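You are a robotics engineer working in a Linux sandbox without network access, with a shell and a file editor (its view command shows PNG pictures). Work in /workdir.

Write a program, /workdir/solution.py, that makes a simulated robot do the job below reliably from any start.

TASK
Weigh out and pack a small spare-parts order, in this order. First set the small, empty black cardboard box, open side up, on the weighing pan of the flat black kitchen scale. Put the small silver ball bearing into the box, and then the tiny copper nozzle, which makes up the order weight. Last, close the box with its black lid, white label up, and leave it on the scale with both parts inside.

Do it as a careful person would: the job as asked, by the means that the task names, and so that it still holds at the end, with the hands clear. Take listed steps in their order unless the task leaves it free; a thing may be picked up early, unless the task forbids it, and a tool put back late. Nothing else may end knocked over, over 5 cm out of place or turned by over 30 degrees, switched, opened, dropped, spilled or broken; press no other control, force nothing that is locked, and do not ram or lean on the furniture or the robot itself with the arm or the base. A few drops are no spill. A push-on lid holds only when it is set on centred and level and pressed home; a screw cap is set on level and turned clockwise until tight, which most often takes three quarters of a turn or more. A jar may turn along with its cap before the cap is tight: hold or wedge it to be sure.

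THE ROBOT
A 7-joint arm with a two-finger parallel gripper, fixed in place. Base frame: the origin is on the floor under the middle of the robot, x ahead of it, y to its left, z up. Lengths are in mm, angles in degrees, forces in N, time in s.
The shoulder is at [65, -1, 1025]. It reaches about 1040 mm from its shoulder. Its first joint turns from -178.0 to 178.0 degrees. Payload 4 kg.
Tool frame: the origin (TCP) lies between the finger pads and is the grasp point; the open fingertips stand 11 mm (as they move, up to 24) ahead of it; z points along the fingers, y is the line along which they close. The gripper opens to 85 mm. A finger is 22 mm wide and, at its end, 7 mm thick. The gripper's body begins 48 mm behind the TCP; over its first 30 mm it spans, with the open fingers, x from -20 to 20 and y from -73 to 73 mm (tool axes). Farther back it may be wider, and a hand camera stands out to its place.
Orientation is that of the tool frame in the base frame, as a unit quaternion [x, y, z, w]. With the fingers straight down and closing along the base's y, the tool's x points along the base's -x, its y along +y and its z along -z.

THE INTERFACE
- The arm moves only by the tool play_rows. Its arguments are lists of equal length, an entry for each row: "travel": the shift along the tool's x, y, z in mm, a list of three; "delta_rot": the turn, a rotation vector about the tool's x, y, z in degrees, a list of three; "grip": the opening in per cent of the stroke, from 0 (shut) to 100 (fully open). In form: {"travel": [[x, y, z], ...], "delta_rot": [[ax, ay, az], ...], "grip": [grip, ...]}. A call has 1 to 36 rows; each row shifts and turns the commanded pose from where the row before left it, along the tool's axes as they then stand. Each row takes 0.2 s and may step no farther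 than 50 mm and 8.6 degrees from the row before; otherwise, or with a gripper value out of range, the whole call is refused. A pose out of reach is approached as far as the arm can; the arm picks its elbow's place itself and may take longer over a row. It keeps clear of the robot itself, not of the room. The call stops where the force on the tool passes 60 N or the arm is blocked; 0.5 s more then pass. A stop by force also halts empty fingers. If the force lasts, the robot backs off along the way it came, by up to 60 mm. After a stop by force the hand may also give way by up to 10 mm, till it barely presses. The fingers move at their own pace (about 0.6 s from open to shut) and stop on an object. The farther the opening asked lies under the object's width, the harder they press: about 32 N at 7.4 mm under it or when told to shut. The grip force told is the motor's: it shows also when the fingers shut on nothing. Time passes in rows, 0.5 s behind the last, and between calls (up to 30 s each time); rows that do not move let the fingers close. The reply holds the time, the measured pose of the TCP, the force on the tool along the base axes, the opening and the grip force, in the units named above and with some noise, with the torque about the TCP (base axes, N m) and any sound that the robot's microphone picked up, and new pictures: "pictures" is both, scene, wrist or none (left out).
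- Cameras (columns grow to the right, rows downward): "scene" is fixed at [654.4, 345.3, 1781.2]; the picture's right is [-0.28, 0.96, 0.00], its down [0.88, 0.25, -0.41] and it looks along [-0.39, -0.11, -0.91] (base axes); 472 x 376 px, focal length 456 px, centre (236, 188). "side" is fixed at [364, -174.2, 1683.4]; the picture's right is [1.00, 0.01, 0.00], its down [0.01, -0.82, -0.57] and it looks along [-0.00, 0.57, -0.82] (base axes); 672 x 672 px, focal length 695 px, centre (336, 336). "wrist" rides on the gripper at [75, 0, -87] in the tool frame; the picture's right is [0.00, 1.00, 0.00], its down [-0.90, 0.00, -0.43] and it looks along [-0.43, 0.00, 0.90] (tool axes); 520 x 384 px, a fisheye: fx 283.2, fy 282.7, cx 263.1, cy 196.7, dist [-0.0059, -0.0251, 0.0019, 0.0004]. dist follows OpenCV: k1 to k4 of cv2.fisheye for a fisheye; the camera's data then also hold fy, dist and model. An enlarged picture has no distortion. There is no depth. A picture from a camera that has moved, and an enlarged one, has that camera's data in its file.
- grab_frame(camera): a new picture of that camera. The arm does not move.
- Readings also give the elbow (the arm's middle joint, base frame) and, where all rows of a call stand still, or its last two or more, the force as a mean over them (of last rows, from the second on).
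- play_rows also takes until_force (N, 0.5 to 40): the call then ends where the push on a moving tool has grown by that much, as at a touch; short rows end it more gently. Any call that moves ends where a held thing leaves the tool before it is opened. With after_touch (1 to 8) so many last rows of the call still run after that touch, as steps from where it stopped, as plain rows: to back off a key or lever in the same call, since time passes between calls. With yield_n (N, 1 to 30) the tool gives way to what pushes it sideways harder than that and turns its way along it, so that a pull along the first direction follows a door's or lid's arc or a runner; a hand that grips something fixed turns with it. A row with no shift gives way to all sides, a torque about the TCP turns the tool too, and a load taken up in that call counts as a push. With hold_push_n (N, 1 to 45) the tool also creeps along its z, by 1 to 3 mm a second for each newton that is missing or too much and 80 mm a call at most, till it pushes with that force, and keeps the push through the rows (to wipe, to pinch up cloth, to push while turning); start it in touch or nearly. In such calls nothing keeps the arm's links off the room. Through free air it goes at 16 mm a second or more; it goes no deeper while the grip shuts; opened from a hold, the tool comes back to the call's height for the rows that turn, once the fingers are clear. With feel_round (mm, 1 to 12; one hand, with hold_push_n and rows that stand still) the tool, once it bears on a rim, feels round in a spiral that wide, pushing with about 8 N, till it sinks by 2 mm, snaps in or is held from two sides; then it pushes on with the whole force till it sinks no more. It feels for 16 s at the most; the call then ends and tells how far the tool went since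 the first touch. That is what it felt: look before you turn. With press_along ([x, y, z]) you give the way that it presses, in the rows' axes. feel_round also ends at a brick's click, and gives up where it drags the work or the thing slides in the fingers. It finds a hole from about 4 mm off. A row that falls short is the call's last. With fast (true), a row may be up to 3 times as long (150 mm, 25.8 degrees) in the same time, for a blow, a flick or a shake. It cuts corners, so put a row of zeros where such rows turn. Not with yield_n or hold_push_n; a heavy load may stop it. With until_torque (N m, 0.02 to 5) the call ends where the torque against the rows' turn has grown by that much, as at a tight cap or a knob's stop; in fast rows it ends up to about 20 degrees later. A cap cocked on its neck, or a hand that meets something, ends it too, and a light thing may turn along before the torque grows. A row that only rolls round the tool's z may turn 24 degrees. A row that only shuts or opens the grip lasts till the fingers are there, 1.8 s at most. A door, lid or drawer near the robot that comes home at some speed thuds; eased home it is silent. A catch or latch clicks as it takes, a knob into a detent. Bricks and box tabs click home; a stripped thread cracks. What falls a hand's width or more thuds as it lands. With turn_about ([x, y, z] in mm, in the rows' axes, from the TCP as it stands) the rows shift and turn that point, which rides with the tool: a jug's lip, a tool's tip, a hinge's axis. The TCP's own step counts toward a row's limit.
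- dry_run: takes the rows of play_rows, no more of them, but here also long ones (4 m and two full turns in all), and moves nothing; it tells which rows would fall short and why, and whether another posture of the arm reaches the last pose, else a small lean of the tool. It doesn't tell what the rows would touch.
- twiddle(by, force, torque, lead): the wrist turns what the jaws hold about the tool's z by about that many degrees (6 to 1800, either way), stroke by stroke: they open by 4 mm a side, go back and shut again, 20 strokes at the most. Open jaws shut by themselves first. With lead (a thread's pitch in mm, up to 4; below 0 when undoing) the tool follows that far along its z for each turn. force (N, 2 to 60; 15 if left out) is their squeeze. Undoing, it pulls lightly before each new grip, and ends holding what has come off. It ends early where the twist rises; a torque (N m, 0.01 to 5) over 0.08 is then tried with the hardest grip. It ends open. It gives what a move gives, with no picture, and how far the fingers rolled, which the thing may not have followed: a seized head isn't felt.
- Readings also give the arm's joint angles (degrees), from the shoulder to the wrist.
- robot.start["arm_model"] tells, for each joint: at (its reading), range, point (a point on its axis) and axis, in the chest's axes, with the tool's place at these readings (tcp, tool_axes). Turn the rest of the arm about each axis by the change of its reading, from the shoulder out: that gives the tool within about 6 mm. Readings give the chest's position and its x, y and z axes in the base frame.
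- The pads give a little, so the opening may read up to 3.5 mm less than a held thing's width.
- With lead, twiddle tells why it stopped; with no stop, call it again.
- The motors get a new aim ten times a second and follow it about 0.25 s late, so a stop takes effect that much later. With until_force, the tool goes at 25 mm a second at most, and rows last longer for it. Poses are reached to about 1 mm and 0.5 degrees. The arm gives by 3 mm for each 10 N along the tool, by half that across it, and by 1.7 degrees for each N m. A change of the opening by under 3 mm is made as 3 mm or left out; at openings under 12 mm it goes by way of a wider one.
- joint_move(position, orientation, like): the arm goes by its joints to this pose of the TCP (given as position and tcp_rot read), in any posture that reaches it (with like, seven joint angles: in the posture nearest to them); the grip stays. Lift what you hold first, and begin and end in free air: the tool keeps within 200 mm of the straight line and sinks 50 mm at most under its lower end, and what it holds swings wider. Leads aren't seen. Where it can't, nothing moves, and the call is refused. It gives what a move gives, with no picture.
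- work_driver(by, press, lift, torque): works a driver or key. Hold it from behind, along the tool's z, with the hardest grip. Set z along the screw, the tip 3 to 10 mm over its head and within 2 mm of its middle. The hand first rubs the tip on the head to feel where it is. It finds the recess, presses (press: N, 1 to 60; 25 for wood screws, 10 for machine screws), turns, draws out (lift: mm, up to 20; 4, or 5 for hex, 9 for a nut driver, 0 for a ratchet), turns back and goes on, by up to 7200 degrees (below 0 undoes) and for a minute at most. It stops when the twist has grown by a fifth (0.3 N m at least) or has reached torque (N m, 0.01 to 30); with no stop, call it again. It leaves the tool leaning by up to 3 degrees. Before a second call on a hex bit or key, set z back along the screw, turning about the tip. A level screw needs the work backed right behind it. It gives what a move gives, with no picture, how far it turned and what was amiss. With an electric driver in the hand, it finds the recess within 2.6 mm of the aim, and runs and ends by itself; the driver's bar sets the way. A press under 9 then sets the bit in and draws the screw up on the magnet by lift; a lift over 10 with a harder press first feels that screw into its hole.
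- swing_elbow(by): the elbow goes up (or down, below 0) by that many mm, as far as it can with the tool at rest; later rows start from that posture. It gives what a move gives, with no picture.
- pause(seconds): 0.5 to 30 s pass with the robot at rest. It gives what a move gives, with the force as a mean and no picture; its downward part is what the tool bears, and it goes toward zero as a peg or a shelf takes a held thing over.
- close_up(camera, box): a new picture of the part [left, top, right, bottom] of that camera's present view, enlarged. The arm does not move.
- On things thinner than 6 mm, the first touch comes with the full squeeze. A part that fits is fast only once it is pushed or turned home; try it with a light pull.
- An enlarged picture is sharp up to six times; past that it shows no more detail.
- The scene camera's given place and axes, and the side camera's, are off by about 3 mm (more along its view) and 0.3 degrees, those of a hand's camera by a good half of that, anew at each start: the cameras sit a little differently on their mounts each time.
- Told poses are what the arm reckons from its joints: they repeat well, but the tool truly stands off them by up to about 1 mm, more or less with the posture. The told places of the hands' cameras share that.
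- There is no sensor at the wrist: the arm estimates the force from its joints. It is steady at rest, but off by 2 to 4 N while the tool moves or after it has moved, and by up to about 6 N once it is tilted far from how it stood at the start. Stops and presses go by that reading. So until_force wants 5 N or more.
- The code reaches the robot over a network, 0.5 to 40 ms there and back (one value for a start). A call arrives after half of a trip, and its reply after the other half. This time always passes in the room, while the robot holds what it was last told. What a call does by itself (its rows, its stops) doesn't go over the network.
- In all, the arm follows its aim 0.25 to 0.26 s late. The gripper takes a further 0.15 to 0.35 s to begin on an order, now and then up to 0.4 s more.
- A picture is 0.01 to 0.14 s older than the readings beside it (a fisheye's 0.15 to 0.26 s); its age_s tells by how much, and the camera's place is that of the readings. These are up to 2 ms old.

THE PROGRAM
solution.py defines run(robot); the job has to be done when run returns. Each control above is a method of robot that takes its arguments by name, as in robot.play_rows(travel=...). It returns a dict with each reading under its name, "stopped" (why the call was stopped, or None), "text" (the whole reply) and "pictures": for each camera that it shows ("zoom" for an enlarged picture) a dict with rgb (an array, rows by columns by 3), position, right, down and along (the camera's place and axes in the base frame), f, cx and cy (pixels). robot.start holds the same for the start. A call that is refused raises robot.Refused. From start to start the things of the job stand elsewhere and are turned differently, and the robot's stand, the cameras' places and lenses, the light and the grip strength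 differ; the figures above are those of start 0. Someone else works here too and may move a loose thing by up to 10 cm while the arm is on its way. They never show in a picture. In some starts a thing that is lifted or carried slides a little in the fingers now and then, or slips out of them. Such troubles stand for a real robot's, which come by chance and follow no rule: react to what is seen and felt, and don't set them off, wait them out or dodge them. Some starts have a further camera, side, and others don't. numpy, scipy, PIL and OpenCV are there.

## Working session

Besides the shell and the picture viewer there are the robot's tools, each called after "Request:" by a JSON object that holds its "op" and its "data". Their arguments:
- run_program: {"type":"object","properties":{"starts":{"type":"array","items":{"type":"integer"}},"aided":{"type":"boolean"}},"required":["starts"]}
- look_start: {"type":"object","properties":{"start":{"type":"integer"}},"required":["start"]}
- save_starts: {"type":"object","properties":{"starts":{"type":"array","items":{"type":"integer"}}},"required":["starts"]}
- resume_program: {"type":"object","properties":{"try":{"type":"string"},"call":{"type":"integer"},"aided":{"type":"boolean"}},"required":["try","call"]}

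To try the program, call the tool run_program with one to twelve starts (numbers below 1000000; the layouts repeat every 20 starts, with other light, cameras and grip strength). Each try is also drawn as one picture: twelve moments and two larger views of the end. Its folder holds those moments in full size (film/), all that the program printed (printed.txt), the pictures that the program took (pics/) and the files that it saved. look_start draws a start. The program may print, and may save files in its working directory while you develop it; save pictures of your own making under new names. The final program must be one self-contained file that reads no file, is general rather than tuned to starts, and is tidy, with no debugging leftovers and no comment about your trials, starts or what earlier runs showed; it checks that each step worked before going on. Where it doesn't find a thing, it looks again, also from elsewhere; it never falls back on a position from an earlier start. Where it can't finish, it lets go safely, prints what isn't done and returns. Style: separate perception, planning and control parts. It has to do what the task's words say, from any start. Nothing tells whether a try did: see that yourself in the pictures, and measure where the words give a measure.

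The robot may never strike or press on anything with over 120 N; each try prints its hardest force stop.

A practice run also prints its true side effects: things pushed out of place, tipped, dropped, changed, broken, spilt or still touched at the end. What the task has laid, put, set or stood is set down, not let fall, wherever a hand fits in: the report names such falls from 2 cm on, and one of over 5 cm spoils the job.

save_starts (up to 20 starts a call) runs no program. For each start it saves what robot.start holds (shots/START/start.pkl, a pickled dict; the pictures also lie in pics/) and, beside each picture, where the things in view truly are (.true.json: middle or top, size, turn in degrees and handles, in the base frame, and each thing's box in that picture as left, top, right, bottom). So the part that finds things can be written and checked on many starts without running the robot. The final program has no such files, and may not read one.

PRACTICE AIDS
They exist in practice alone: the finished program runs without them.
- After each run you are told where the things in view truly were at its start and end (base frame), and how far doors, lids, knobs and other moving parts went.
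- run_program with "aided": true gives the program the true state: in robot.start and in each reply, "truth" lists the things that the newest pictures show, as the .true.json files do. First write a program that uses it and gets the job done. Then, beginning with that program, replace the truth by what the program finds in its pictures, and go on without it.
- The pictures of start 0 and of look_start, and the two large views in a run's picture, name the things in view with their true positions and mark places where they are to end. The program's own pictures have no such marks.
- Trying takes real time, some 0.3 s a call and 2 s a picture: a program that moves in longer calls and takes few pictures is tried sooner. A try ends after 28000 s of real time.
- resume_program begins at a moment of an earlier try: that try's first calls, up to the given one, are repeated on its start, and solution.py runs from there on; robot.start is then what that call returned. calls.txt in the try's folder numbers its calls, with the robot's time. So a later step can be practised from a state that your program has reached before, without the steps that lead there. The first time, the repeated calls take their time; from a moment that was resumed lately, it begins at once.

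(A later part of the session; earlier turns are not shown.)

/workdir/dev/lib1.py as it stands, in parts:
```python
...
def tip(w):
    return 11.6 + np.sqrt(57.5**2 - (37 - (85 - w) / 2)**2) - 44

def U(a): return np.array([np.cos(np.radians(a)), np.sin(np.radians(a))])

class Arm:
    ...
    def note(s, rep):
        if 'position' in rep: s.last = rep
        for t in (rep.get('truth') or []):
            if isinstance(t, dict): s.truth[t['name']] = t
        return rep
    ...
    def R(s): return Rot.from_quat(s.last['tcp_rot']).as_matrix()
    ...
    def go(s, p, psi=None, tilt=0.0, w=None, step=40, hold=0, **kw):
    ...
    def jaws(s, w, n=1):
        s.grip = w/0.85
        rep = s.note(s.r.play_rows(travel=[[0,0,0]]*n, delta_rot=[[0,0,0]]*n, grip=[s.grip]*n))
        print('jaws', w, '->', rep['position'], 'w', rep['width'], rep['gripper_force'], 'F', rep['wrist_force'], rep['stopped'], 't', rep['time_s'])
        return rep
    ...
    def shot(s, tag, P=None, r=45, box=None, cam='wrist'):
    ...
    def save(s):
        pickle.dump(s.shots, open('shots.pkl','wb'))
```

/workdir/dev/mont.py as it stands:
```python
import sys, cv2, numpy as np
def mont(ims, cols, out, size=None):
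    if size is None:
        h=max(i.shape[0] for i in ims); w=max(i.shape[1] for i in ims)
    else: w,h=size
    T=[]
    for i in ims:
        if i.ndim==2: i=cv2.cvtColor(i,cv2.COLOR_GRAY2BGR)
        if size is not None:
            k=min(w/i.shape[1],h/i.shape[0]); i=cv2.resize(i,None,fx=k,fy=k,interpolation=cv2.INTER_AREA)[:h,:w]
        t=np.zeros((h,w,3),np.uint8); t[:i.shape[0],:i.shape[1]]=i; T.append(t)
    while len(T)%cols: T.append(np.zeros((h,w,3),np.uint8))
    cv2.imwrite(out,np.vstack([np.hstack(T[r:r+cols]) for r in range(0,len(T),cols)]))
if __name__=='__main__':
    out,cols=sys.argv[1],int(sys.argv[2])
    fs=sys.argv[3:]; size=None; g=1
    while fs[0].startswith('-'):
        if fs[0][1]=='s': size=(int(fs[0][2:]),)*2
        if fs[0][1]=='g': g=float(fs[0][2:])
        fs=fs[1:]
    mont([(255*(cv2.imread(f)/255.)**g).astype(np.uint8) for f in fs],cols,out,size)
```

View /workdir/v/a.png

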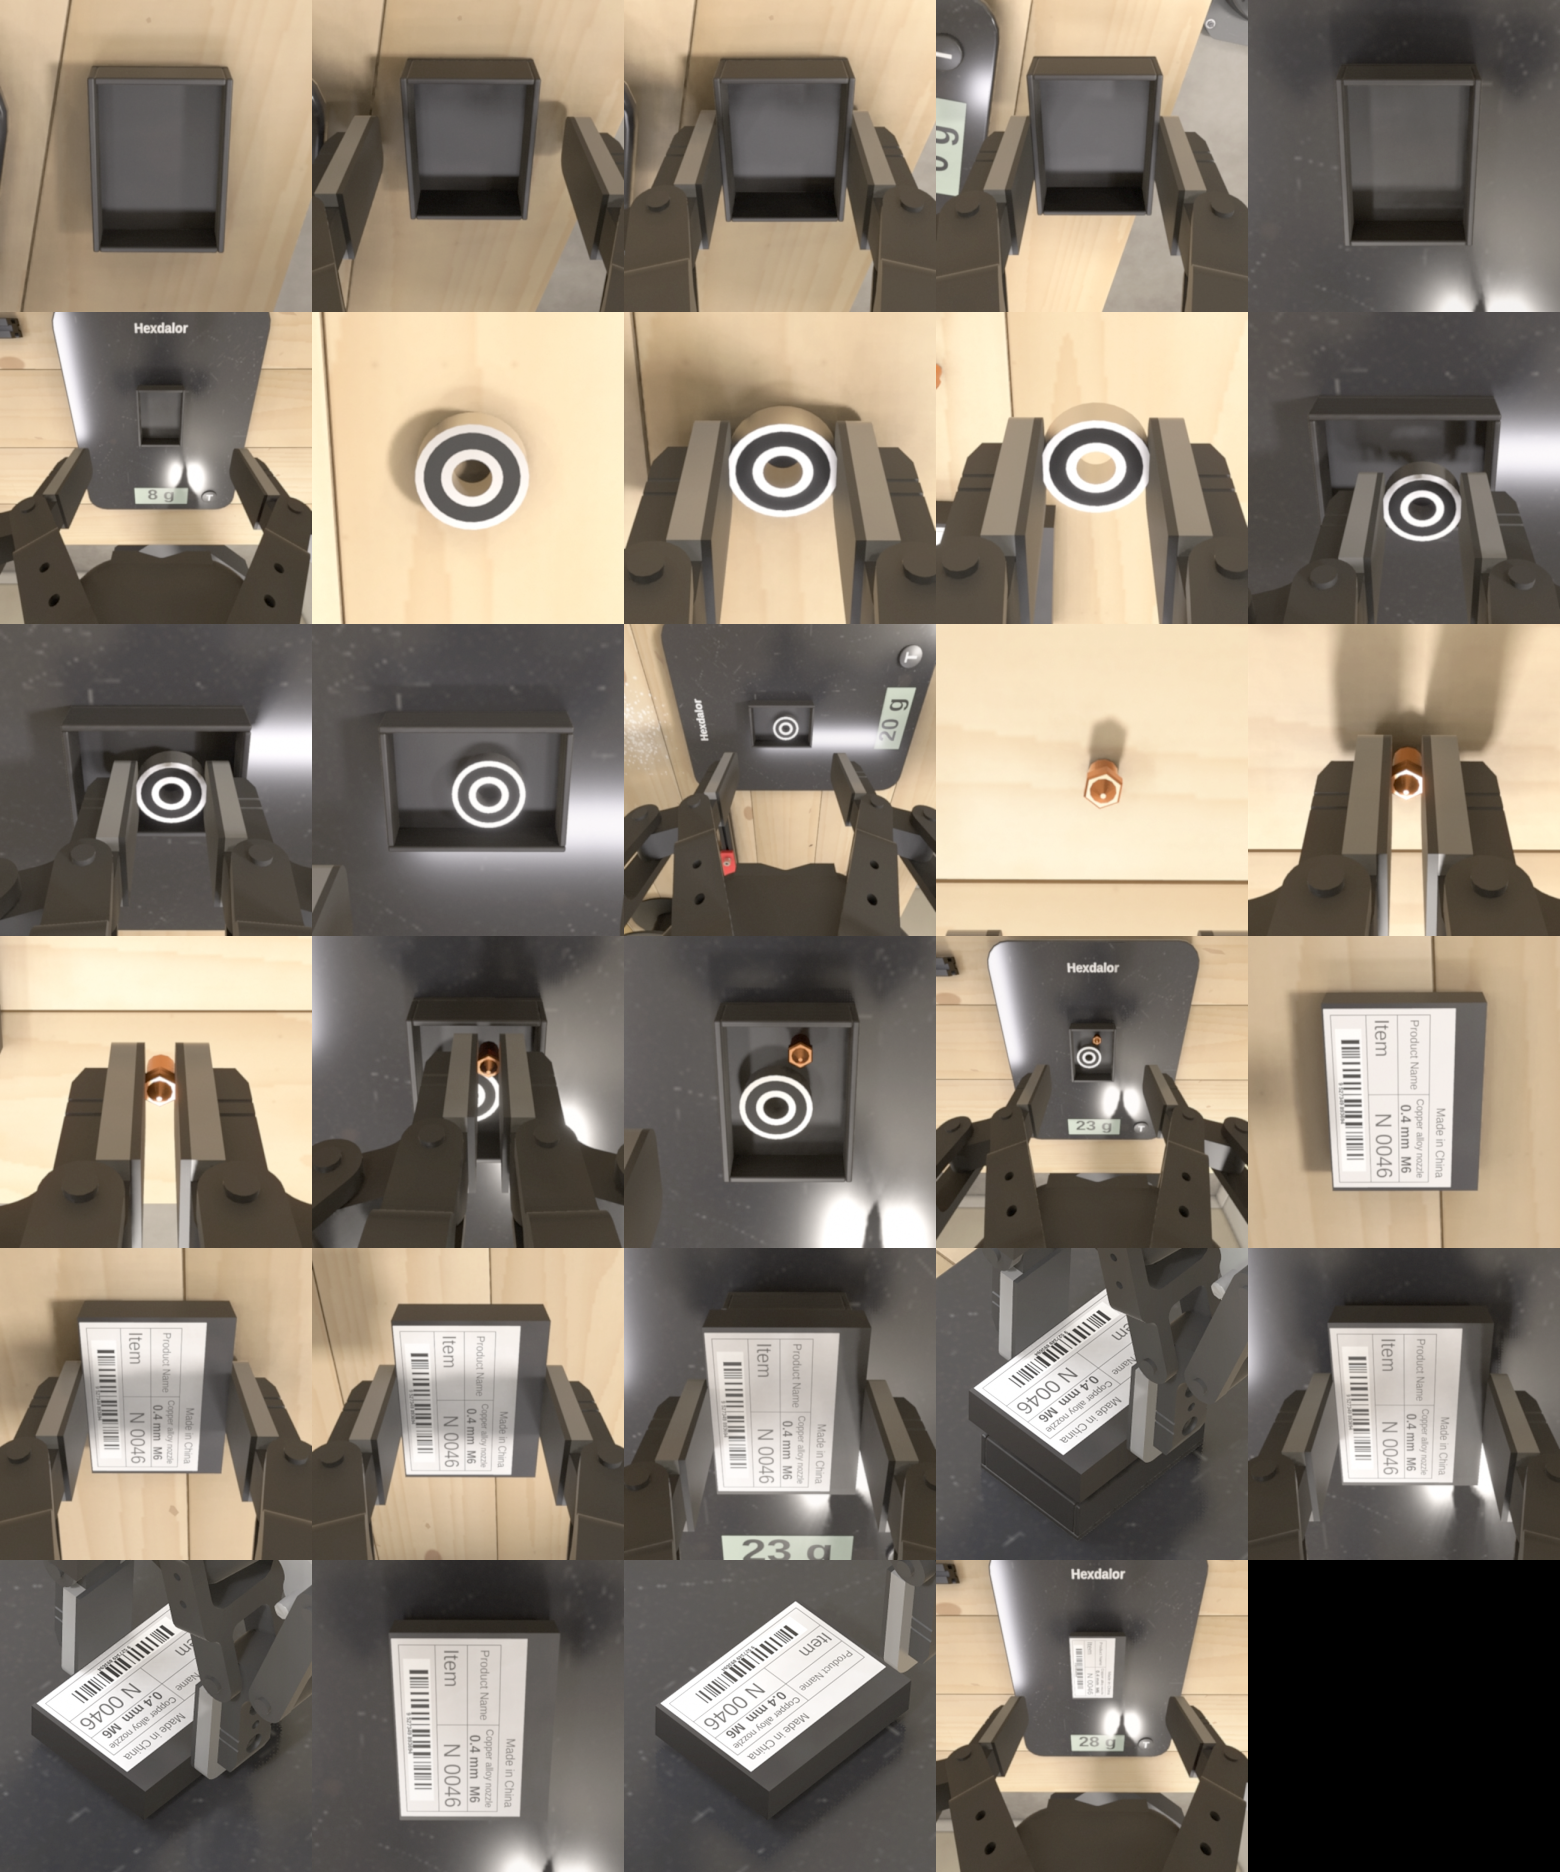

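```bash
cd /workdir; python3 -c "
import pickle,numpy as np
S=pickle.load(open('runs/004_start0/shots.pkl','rb'))
N={'box':'nozzle box','brg':'ball bearing','noz':'copper nozzle','lid':'nozzle box lid'}
for s in S:
    k=s['tag'][:3]
    if k in N:
        t=s['truth'][N[k]]
        print(s['tag'],s['p'],s['w'],t['centre'],t['foot_top_z'],t['yaw'],t['tilt'],'rel',np.round(s['R'].T@(np.array(t['centre'])-s['p']),1))
"; python3 dev/mont.py v/a.png 3 -g0.6 runs/004_start0/{003,004,005,011,024,026}*.png
```

```text
box_look [331.2 341.5 999.8] 60.4 [331.0, 342.0, 887.0] [880.0, 895.0] -33.0 0 rel [ -0.6  -0.7 112.8]
box_pre [331.5 341.2 905.4] 60.4 [331.0, 342.0, 887.0] [880.0, 895.0] -33.0 0 rel [-0.9 -0.5 18.4]
box_grip [331.5 341.2 905.6] 40.1 [331.0, 341.0, 888.0] [880.0, 895.0] -32.0 0 rel [-0.3  0.4 17.6]
box_held [330.9 341.8 979.1] 39.5 [330.0, 342.0, 956.0] [948.0, 963.0] -33.0 0 rel [-0.9  0.3 23.1]
box_pan [409.3 507.6 979.8] 85.1 [408.0, 508.0, 905.0] [898.0, 913.0] 45.0 0 rel [-0.9 -1.3 74.8]
brg_look [580.9  99.5 980.4] 40.5 [581.0, 100.0, 883.0] [880.0, 887.0] -64.0 0 rel [-0.5 -0.3 97.4]
brg_grip [581.2 100.1 906.5] 22.0 [581.0, 100.0, 884.0] [880.0, 887.0] -65.0 0 rel [-0.1  0.2 22.5]
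brg_held [581.1  99.6 980.3] 22.0 [581.0, 100.0, 957.0] [954.0, 961.0] -65.0 0 rel [-0.4 -0.2 23.3]
brg_above [402.8 507.2 944.8] 22.0 [403.0, 507.0, 922.0] [918.0, 925.0] -68.0 0 rel [ 0.2  0.  22.8]
brg_in [403.2 508.1 931.8] 22.0 [403.0, 508.0, 909.0] [905.0, 912.0] -68.0 0 rel [-0.1  0.3 22.8]
brg_done [402.4 507.6 979.9] 60.0 [402.0, 507.0, 903.0] [900.0, 907.0] -70.0 0 rel [ 0.   0.8 76.9]
noz_look [604.9 150.3 980.1] 25.3 [605.0, 151.0, 886.0] [880.0, 892.0] -85.0 0 rel [ 0.6 -0.4 94.1]
noz_grip [604.6 150.8 909.1] 6.8 [605.0, 152.0, 886.0] [880.0, 892.0] -75.0 2 rel [ 1.1 -0.6 23.1]
noz_held [604.7 151.1 980.3] 6.8 [605.0, 153.0, 957.0] [951.0, 963.0] -75.0 2 rel [ 1.6 -1.2 23.3]
noz_in [420.5 514.1 937.9] 6.8 [420.0, 515.0, 914.0] [908.0, 920.0] -75.0 1 rel [ 0.2 -1.  23.9]
noz_done [419.8 513.4 980. ] 60.0 [420.0, 515.0, 906.0] [900.0, 912.0] -75.0 0 rel [ 1.1 -1.  74. ]
lid_look [536.  199.  979.7] 64.8 [536.0, 199.0, 886.0] [880.0, 893.0] 132.0 0 rel [-0.2  0.5 93.7]
lid_grip [536.7 198.8 905.4] 44.5 [536.0, 199.0, 886.0] [880.0, 893.0] 132.0 0 rel [-0.7  0.5 19.4]
lid_held [536.4 199.1 980.6] 44.5 [536.0, 200.0, 961.0] [955.0, 968.0] 132.0 0 rel [-1.  -0.2 19.6]
lid_above [408.2 506.8 948.3] 44.5 [407.0, 507.0, 926.0] [920.0, 933.0] -135.0 0 rel [-0.8 -1.  22.3]
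lid_above_side [408.2 506.8 948.3] 44.5 [407.0, 507.0, 926.0] [920.0, 933.0] -135.0 0 rel [-0.8 -1.  22.3]
lid_on [408.1 506.7 930.1] 44.8 [407.0, 507.0, 908.0] [902.0, 915.0] -135.0 0 rel [-0.6 -1.  22.1]
lid_on_side [408.1 506.7 930.1] 44.8 [407.0, 507.0, 908.0] [902.0, 915.0] -135.0 0 rel [-0.6 -1.  22.1]
lid_done [407.7 506.9 980. ] 85.1 [407.0, 507.0, 908.0] [902.0, 915.0] -135.0 0 rel [-0.8 -0.4 72. ]
lid_done_side [407.7 506.9 980. ] 85.1 [407.0, 507.0, 908.0] [902.0, 915.0] -135.0 0 rel [-0.8 -0.4 72. ]
```

View /workdir/v/a.png

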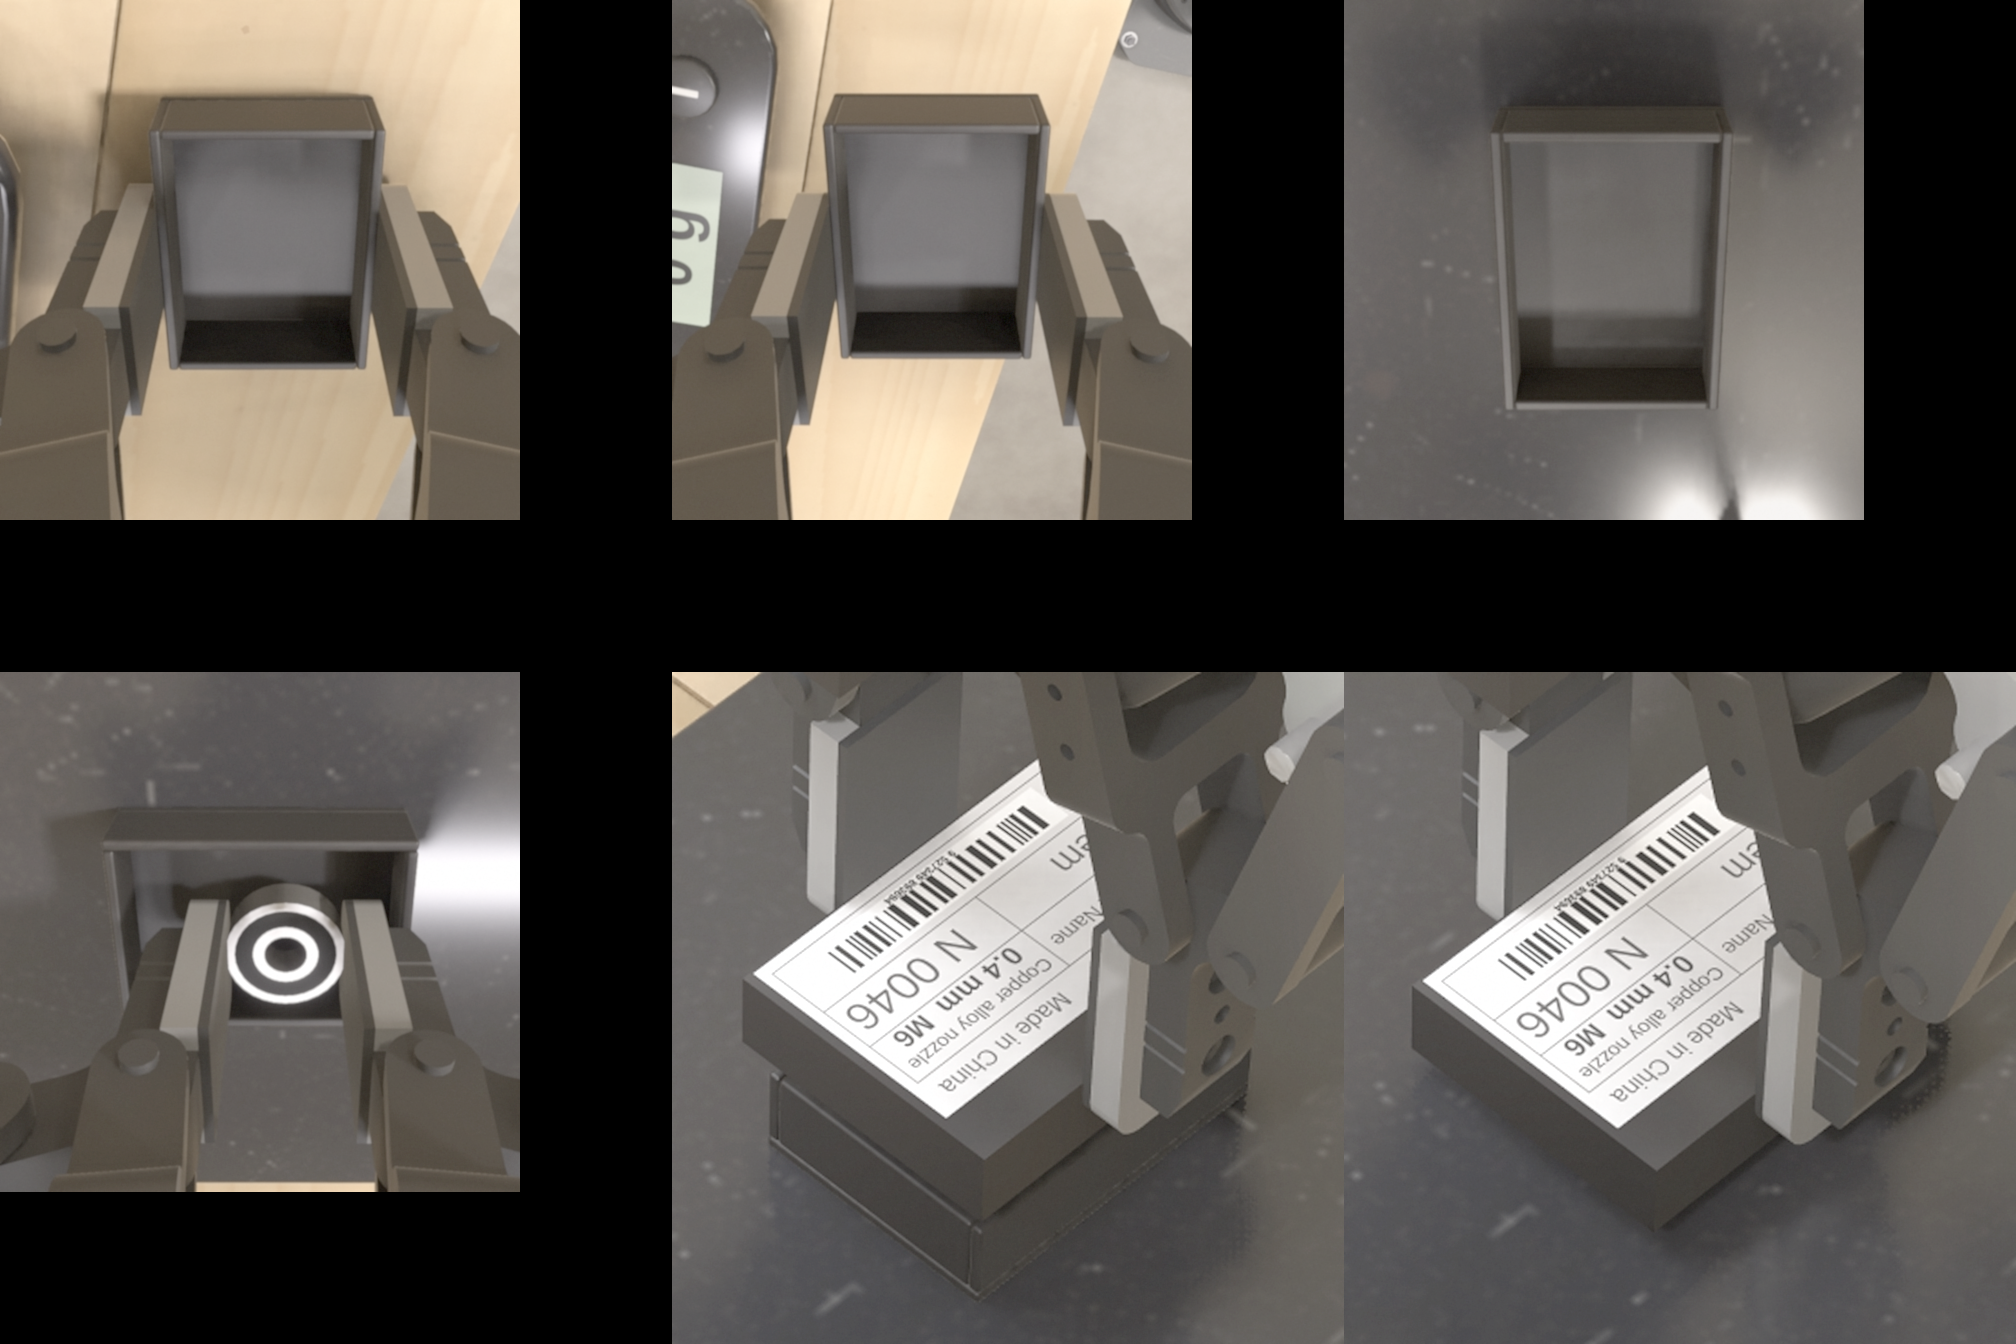

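```bash
cd /workdir; cat dev/lib1.py > solution.py; cat >> solution.py <<'EOF'

def near(a, ref, per=180): return a + per*np.round((ref-a)/per)

def run(robot):
    a = Arm(robot)
    T = 880
    def rel(n):
        a.note(robot.grab_frame(camera='scene')); a.note(robot.grab_frame(camera='side'))
        t = a.truth[n]; print('   REL', n, np.round(a.R.T@(np.array(t['centre'])-a.p),1), t['centre'], t['yaw'], t['tilt'])
    def held(tag, n, r=45):
        a.shot(tag, a.p-[0,0,20], r)
        t = a.truth[n]; print('   REL', tag, np.round(a.R.T@(np.array(t['centre'])-a.p),1), t['centre'], t['yaw'], t['tilt'])
    def look(n, tag, psi, w, r=45):
        for k in range(3):
            c = np.array(a.truth[n]['centre'])
            h = near(a.truth[n]['yaw'], 40) if psi is None else psi
            a.go([c[0], c[1], 960], h, w=w, hold=2)
            a.shot(tag, c, r)
            c2 = np.array(a.truth[n]['centre'])
            if np.linalg.norm(c2-c) < 2: return c, h
            print('   MOVED', n, c, c2, a.truth[n]['yaw'])
    # survey
    a.go([470, 310, 1200], 40, tilt=25.5, w=85, hold=2)
    for k,(s,d) in enumerate([(-60,640),(130,640),(330,640)]):
        xy = s*U(-45)+d*U(45)
        a.go([*xy, 1200], 45, tilt=25.5, hold=2)
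        a.shot('survey_w', box=[60,0,460,384])
        a.shot('survey', box=[110,0,410,300])
    pan = np.array(a.truth['kitchen scale pan']['top'])
    c, psi = look('nozzle box', 'box_look', None, 85)
    a.shot('fingers85', box=[140,190,390,300])
    a.jaws(60)
    a.go([c[0], c[1], T+tip(40)+2], psi, step=20, hold=1)
    a.jaws(35)
    held('box_grip', 'nozzle box')
    a.go([c[0], c[1], 940], psi, step=15)
    held('box_held', 'nozzle box')
    B = 45
    a.go([pan[0], pan[1], 940], B, step=25)
    held('box_carried', 'nozzle box')
    a.go([pan[0], pan[1], pan[2]+tip(40)-4], B, step=1.5, until_force=6)
    a.jaws(55)
    a.go([pan[0], pan[1], 965], B, w=55, step=20); a.jaws(85)
    a.shot('box_pan', pan+[0,0,8])
    c, psi = look('ball bearing', 'brg_look', B-90, 40, 30)
    a.go([c[0], c[1], T+tip(22)+1.5], step=20, hold=1)
    a.jaws(17)
    held('brg_grip', 'ball bearing', 30)
    a.go([c[0], c[1], 950], step=15)
    held('brg_held', 'ball bearing', 30)
    bc = np.array(a.truth['nozzle box']['centre'])
    q = bc[:2] - 3*U(B) + 4*U(B+90)
    a.go([*q, 950], step=25); a.shot('box_brg', bc)
    held('brg_carried', 'ball bearing', 30)
    a.go([*q, pan[2]+tip(22)+9.5], step=1.5, until_force=6)
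    a.jaws(25)
    a.go([*q, 965], step=15); a.jaws(85)
    a.shot('brg_done', bc)
    c, psi = look('copper nozzle', 'noz_look', B, 25, 30)
    a.go([*(c[:2]-5*U(B)), T+tip(7)+5], step=20, hold=1)
    a.jaws(3)
    held('noz_grip', 'copper nozzle', 30)
    a.go([c[0], c[1], 950], step=15)
    held('noz_held', 'copper nozzle', 30)
    bc = np.array(a.truth['nozzle box']['centre'])
    q = bc[:2] + 11*U(B) - 3*U(B+90)
    a.go([*q, 950], step=25)
    held('noz_carried', 'copper nozzle', 30)
    a.go([*q, pan[2]+tip(22)+10], step=1.5, until_force=6)
    a.jaws(11)
    a.go([*q, 965], step=15); a.jaws(85)
    a.shot('noz_done', bc)
    c, psi = look('nozzle box lid', 'lid_look', None, 65)
    a.go([c[0], c[1], T+tip(45)+2], step=20, hold=1)
    a.jaws(40)
    held('lid_grip', 'nozzle box lid')
    a.go([c[0], c[1], 950], step=15)
    held('lid_held', 'nozzle box lid')
    t = a.truth['nozzle box']; bc = np.array(t['centre']); B = near(t['yaw'], B)
    a.go([*bc[:2], 950], B, step=25, hold=1)
    held('lid_carried', 'nozzle box lid')
    a.go([*bc[:2], pan[2]+tip(45)-2], step=1, until_force=6)
    held('lid_on', 'nozzle box lid')
    a.jaws(60)
    a.go([*bc[:2], 965], step=15); a.jaws(85)
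    a.shot('lid_done', bc)
    a.save()
EOF
```

```text
(no output)
```

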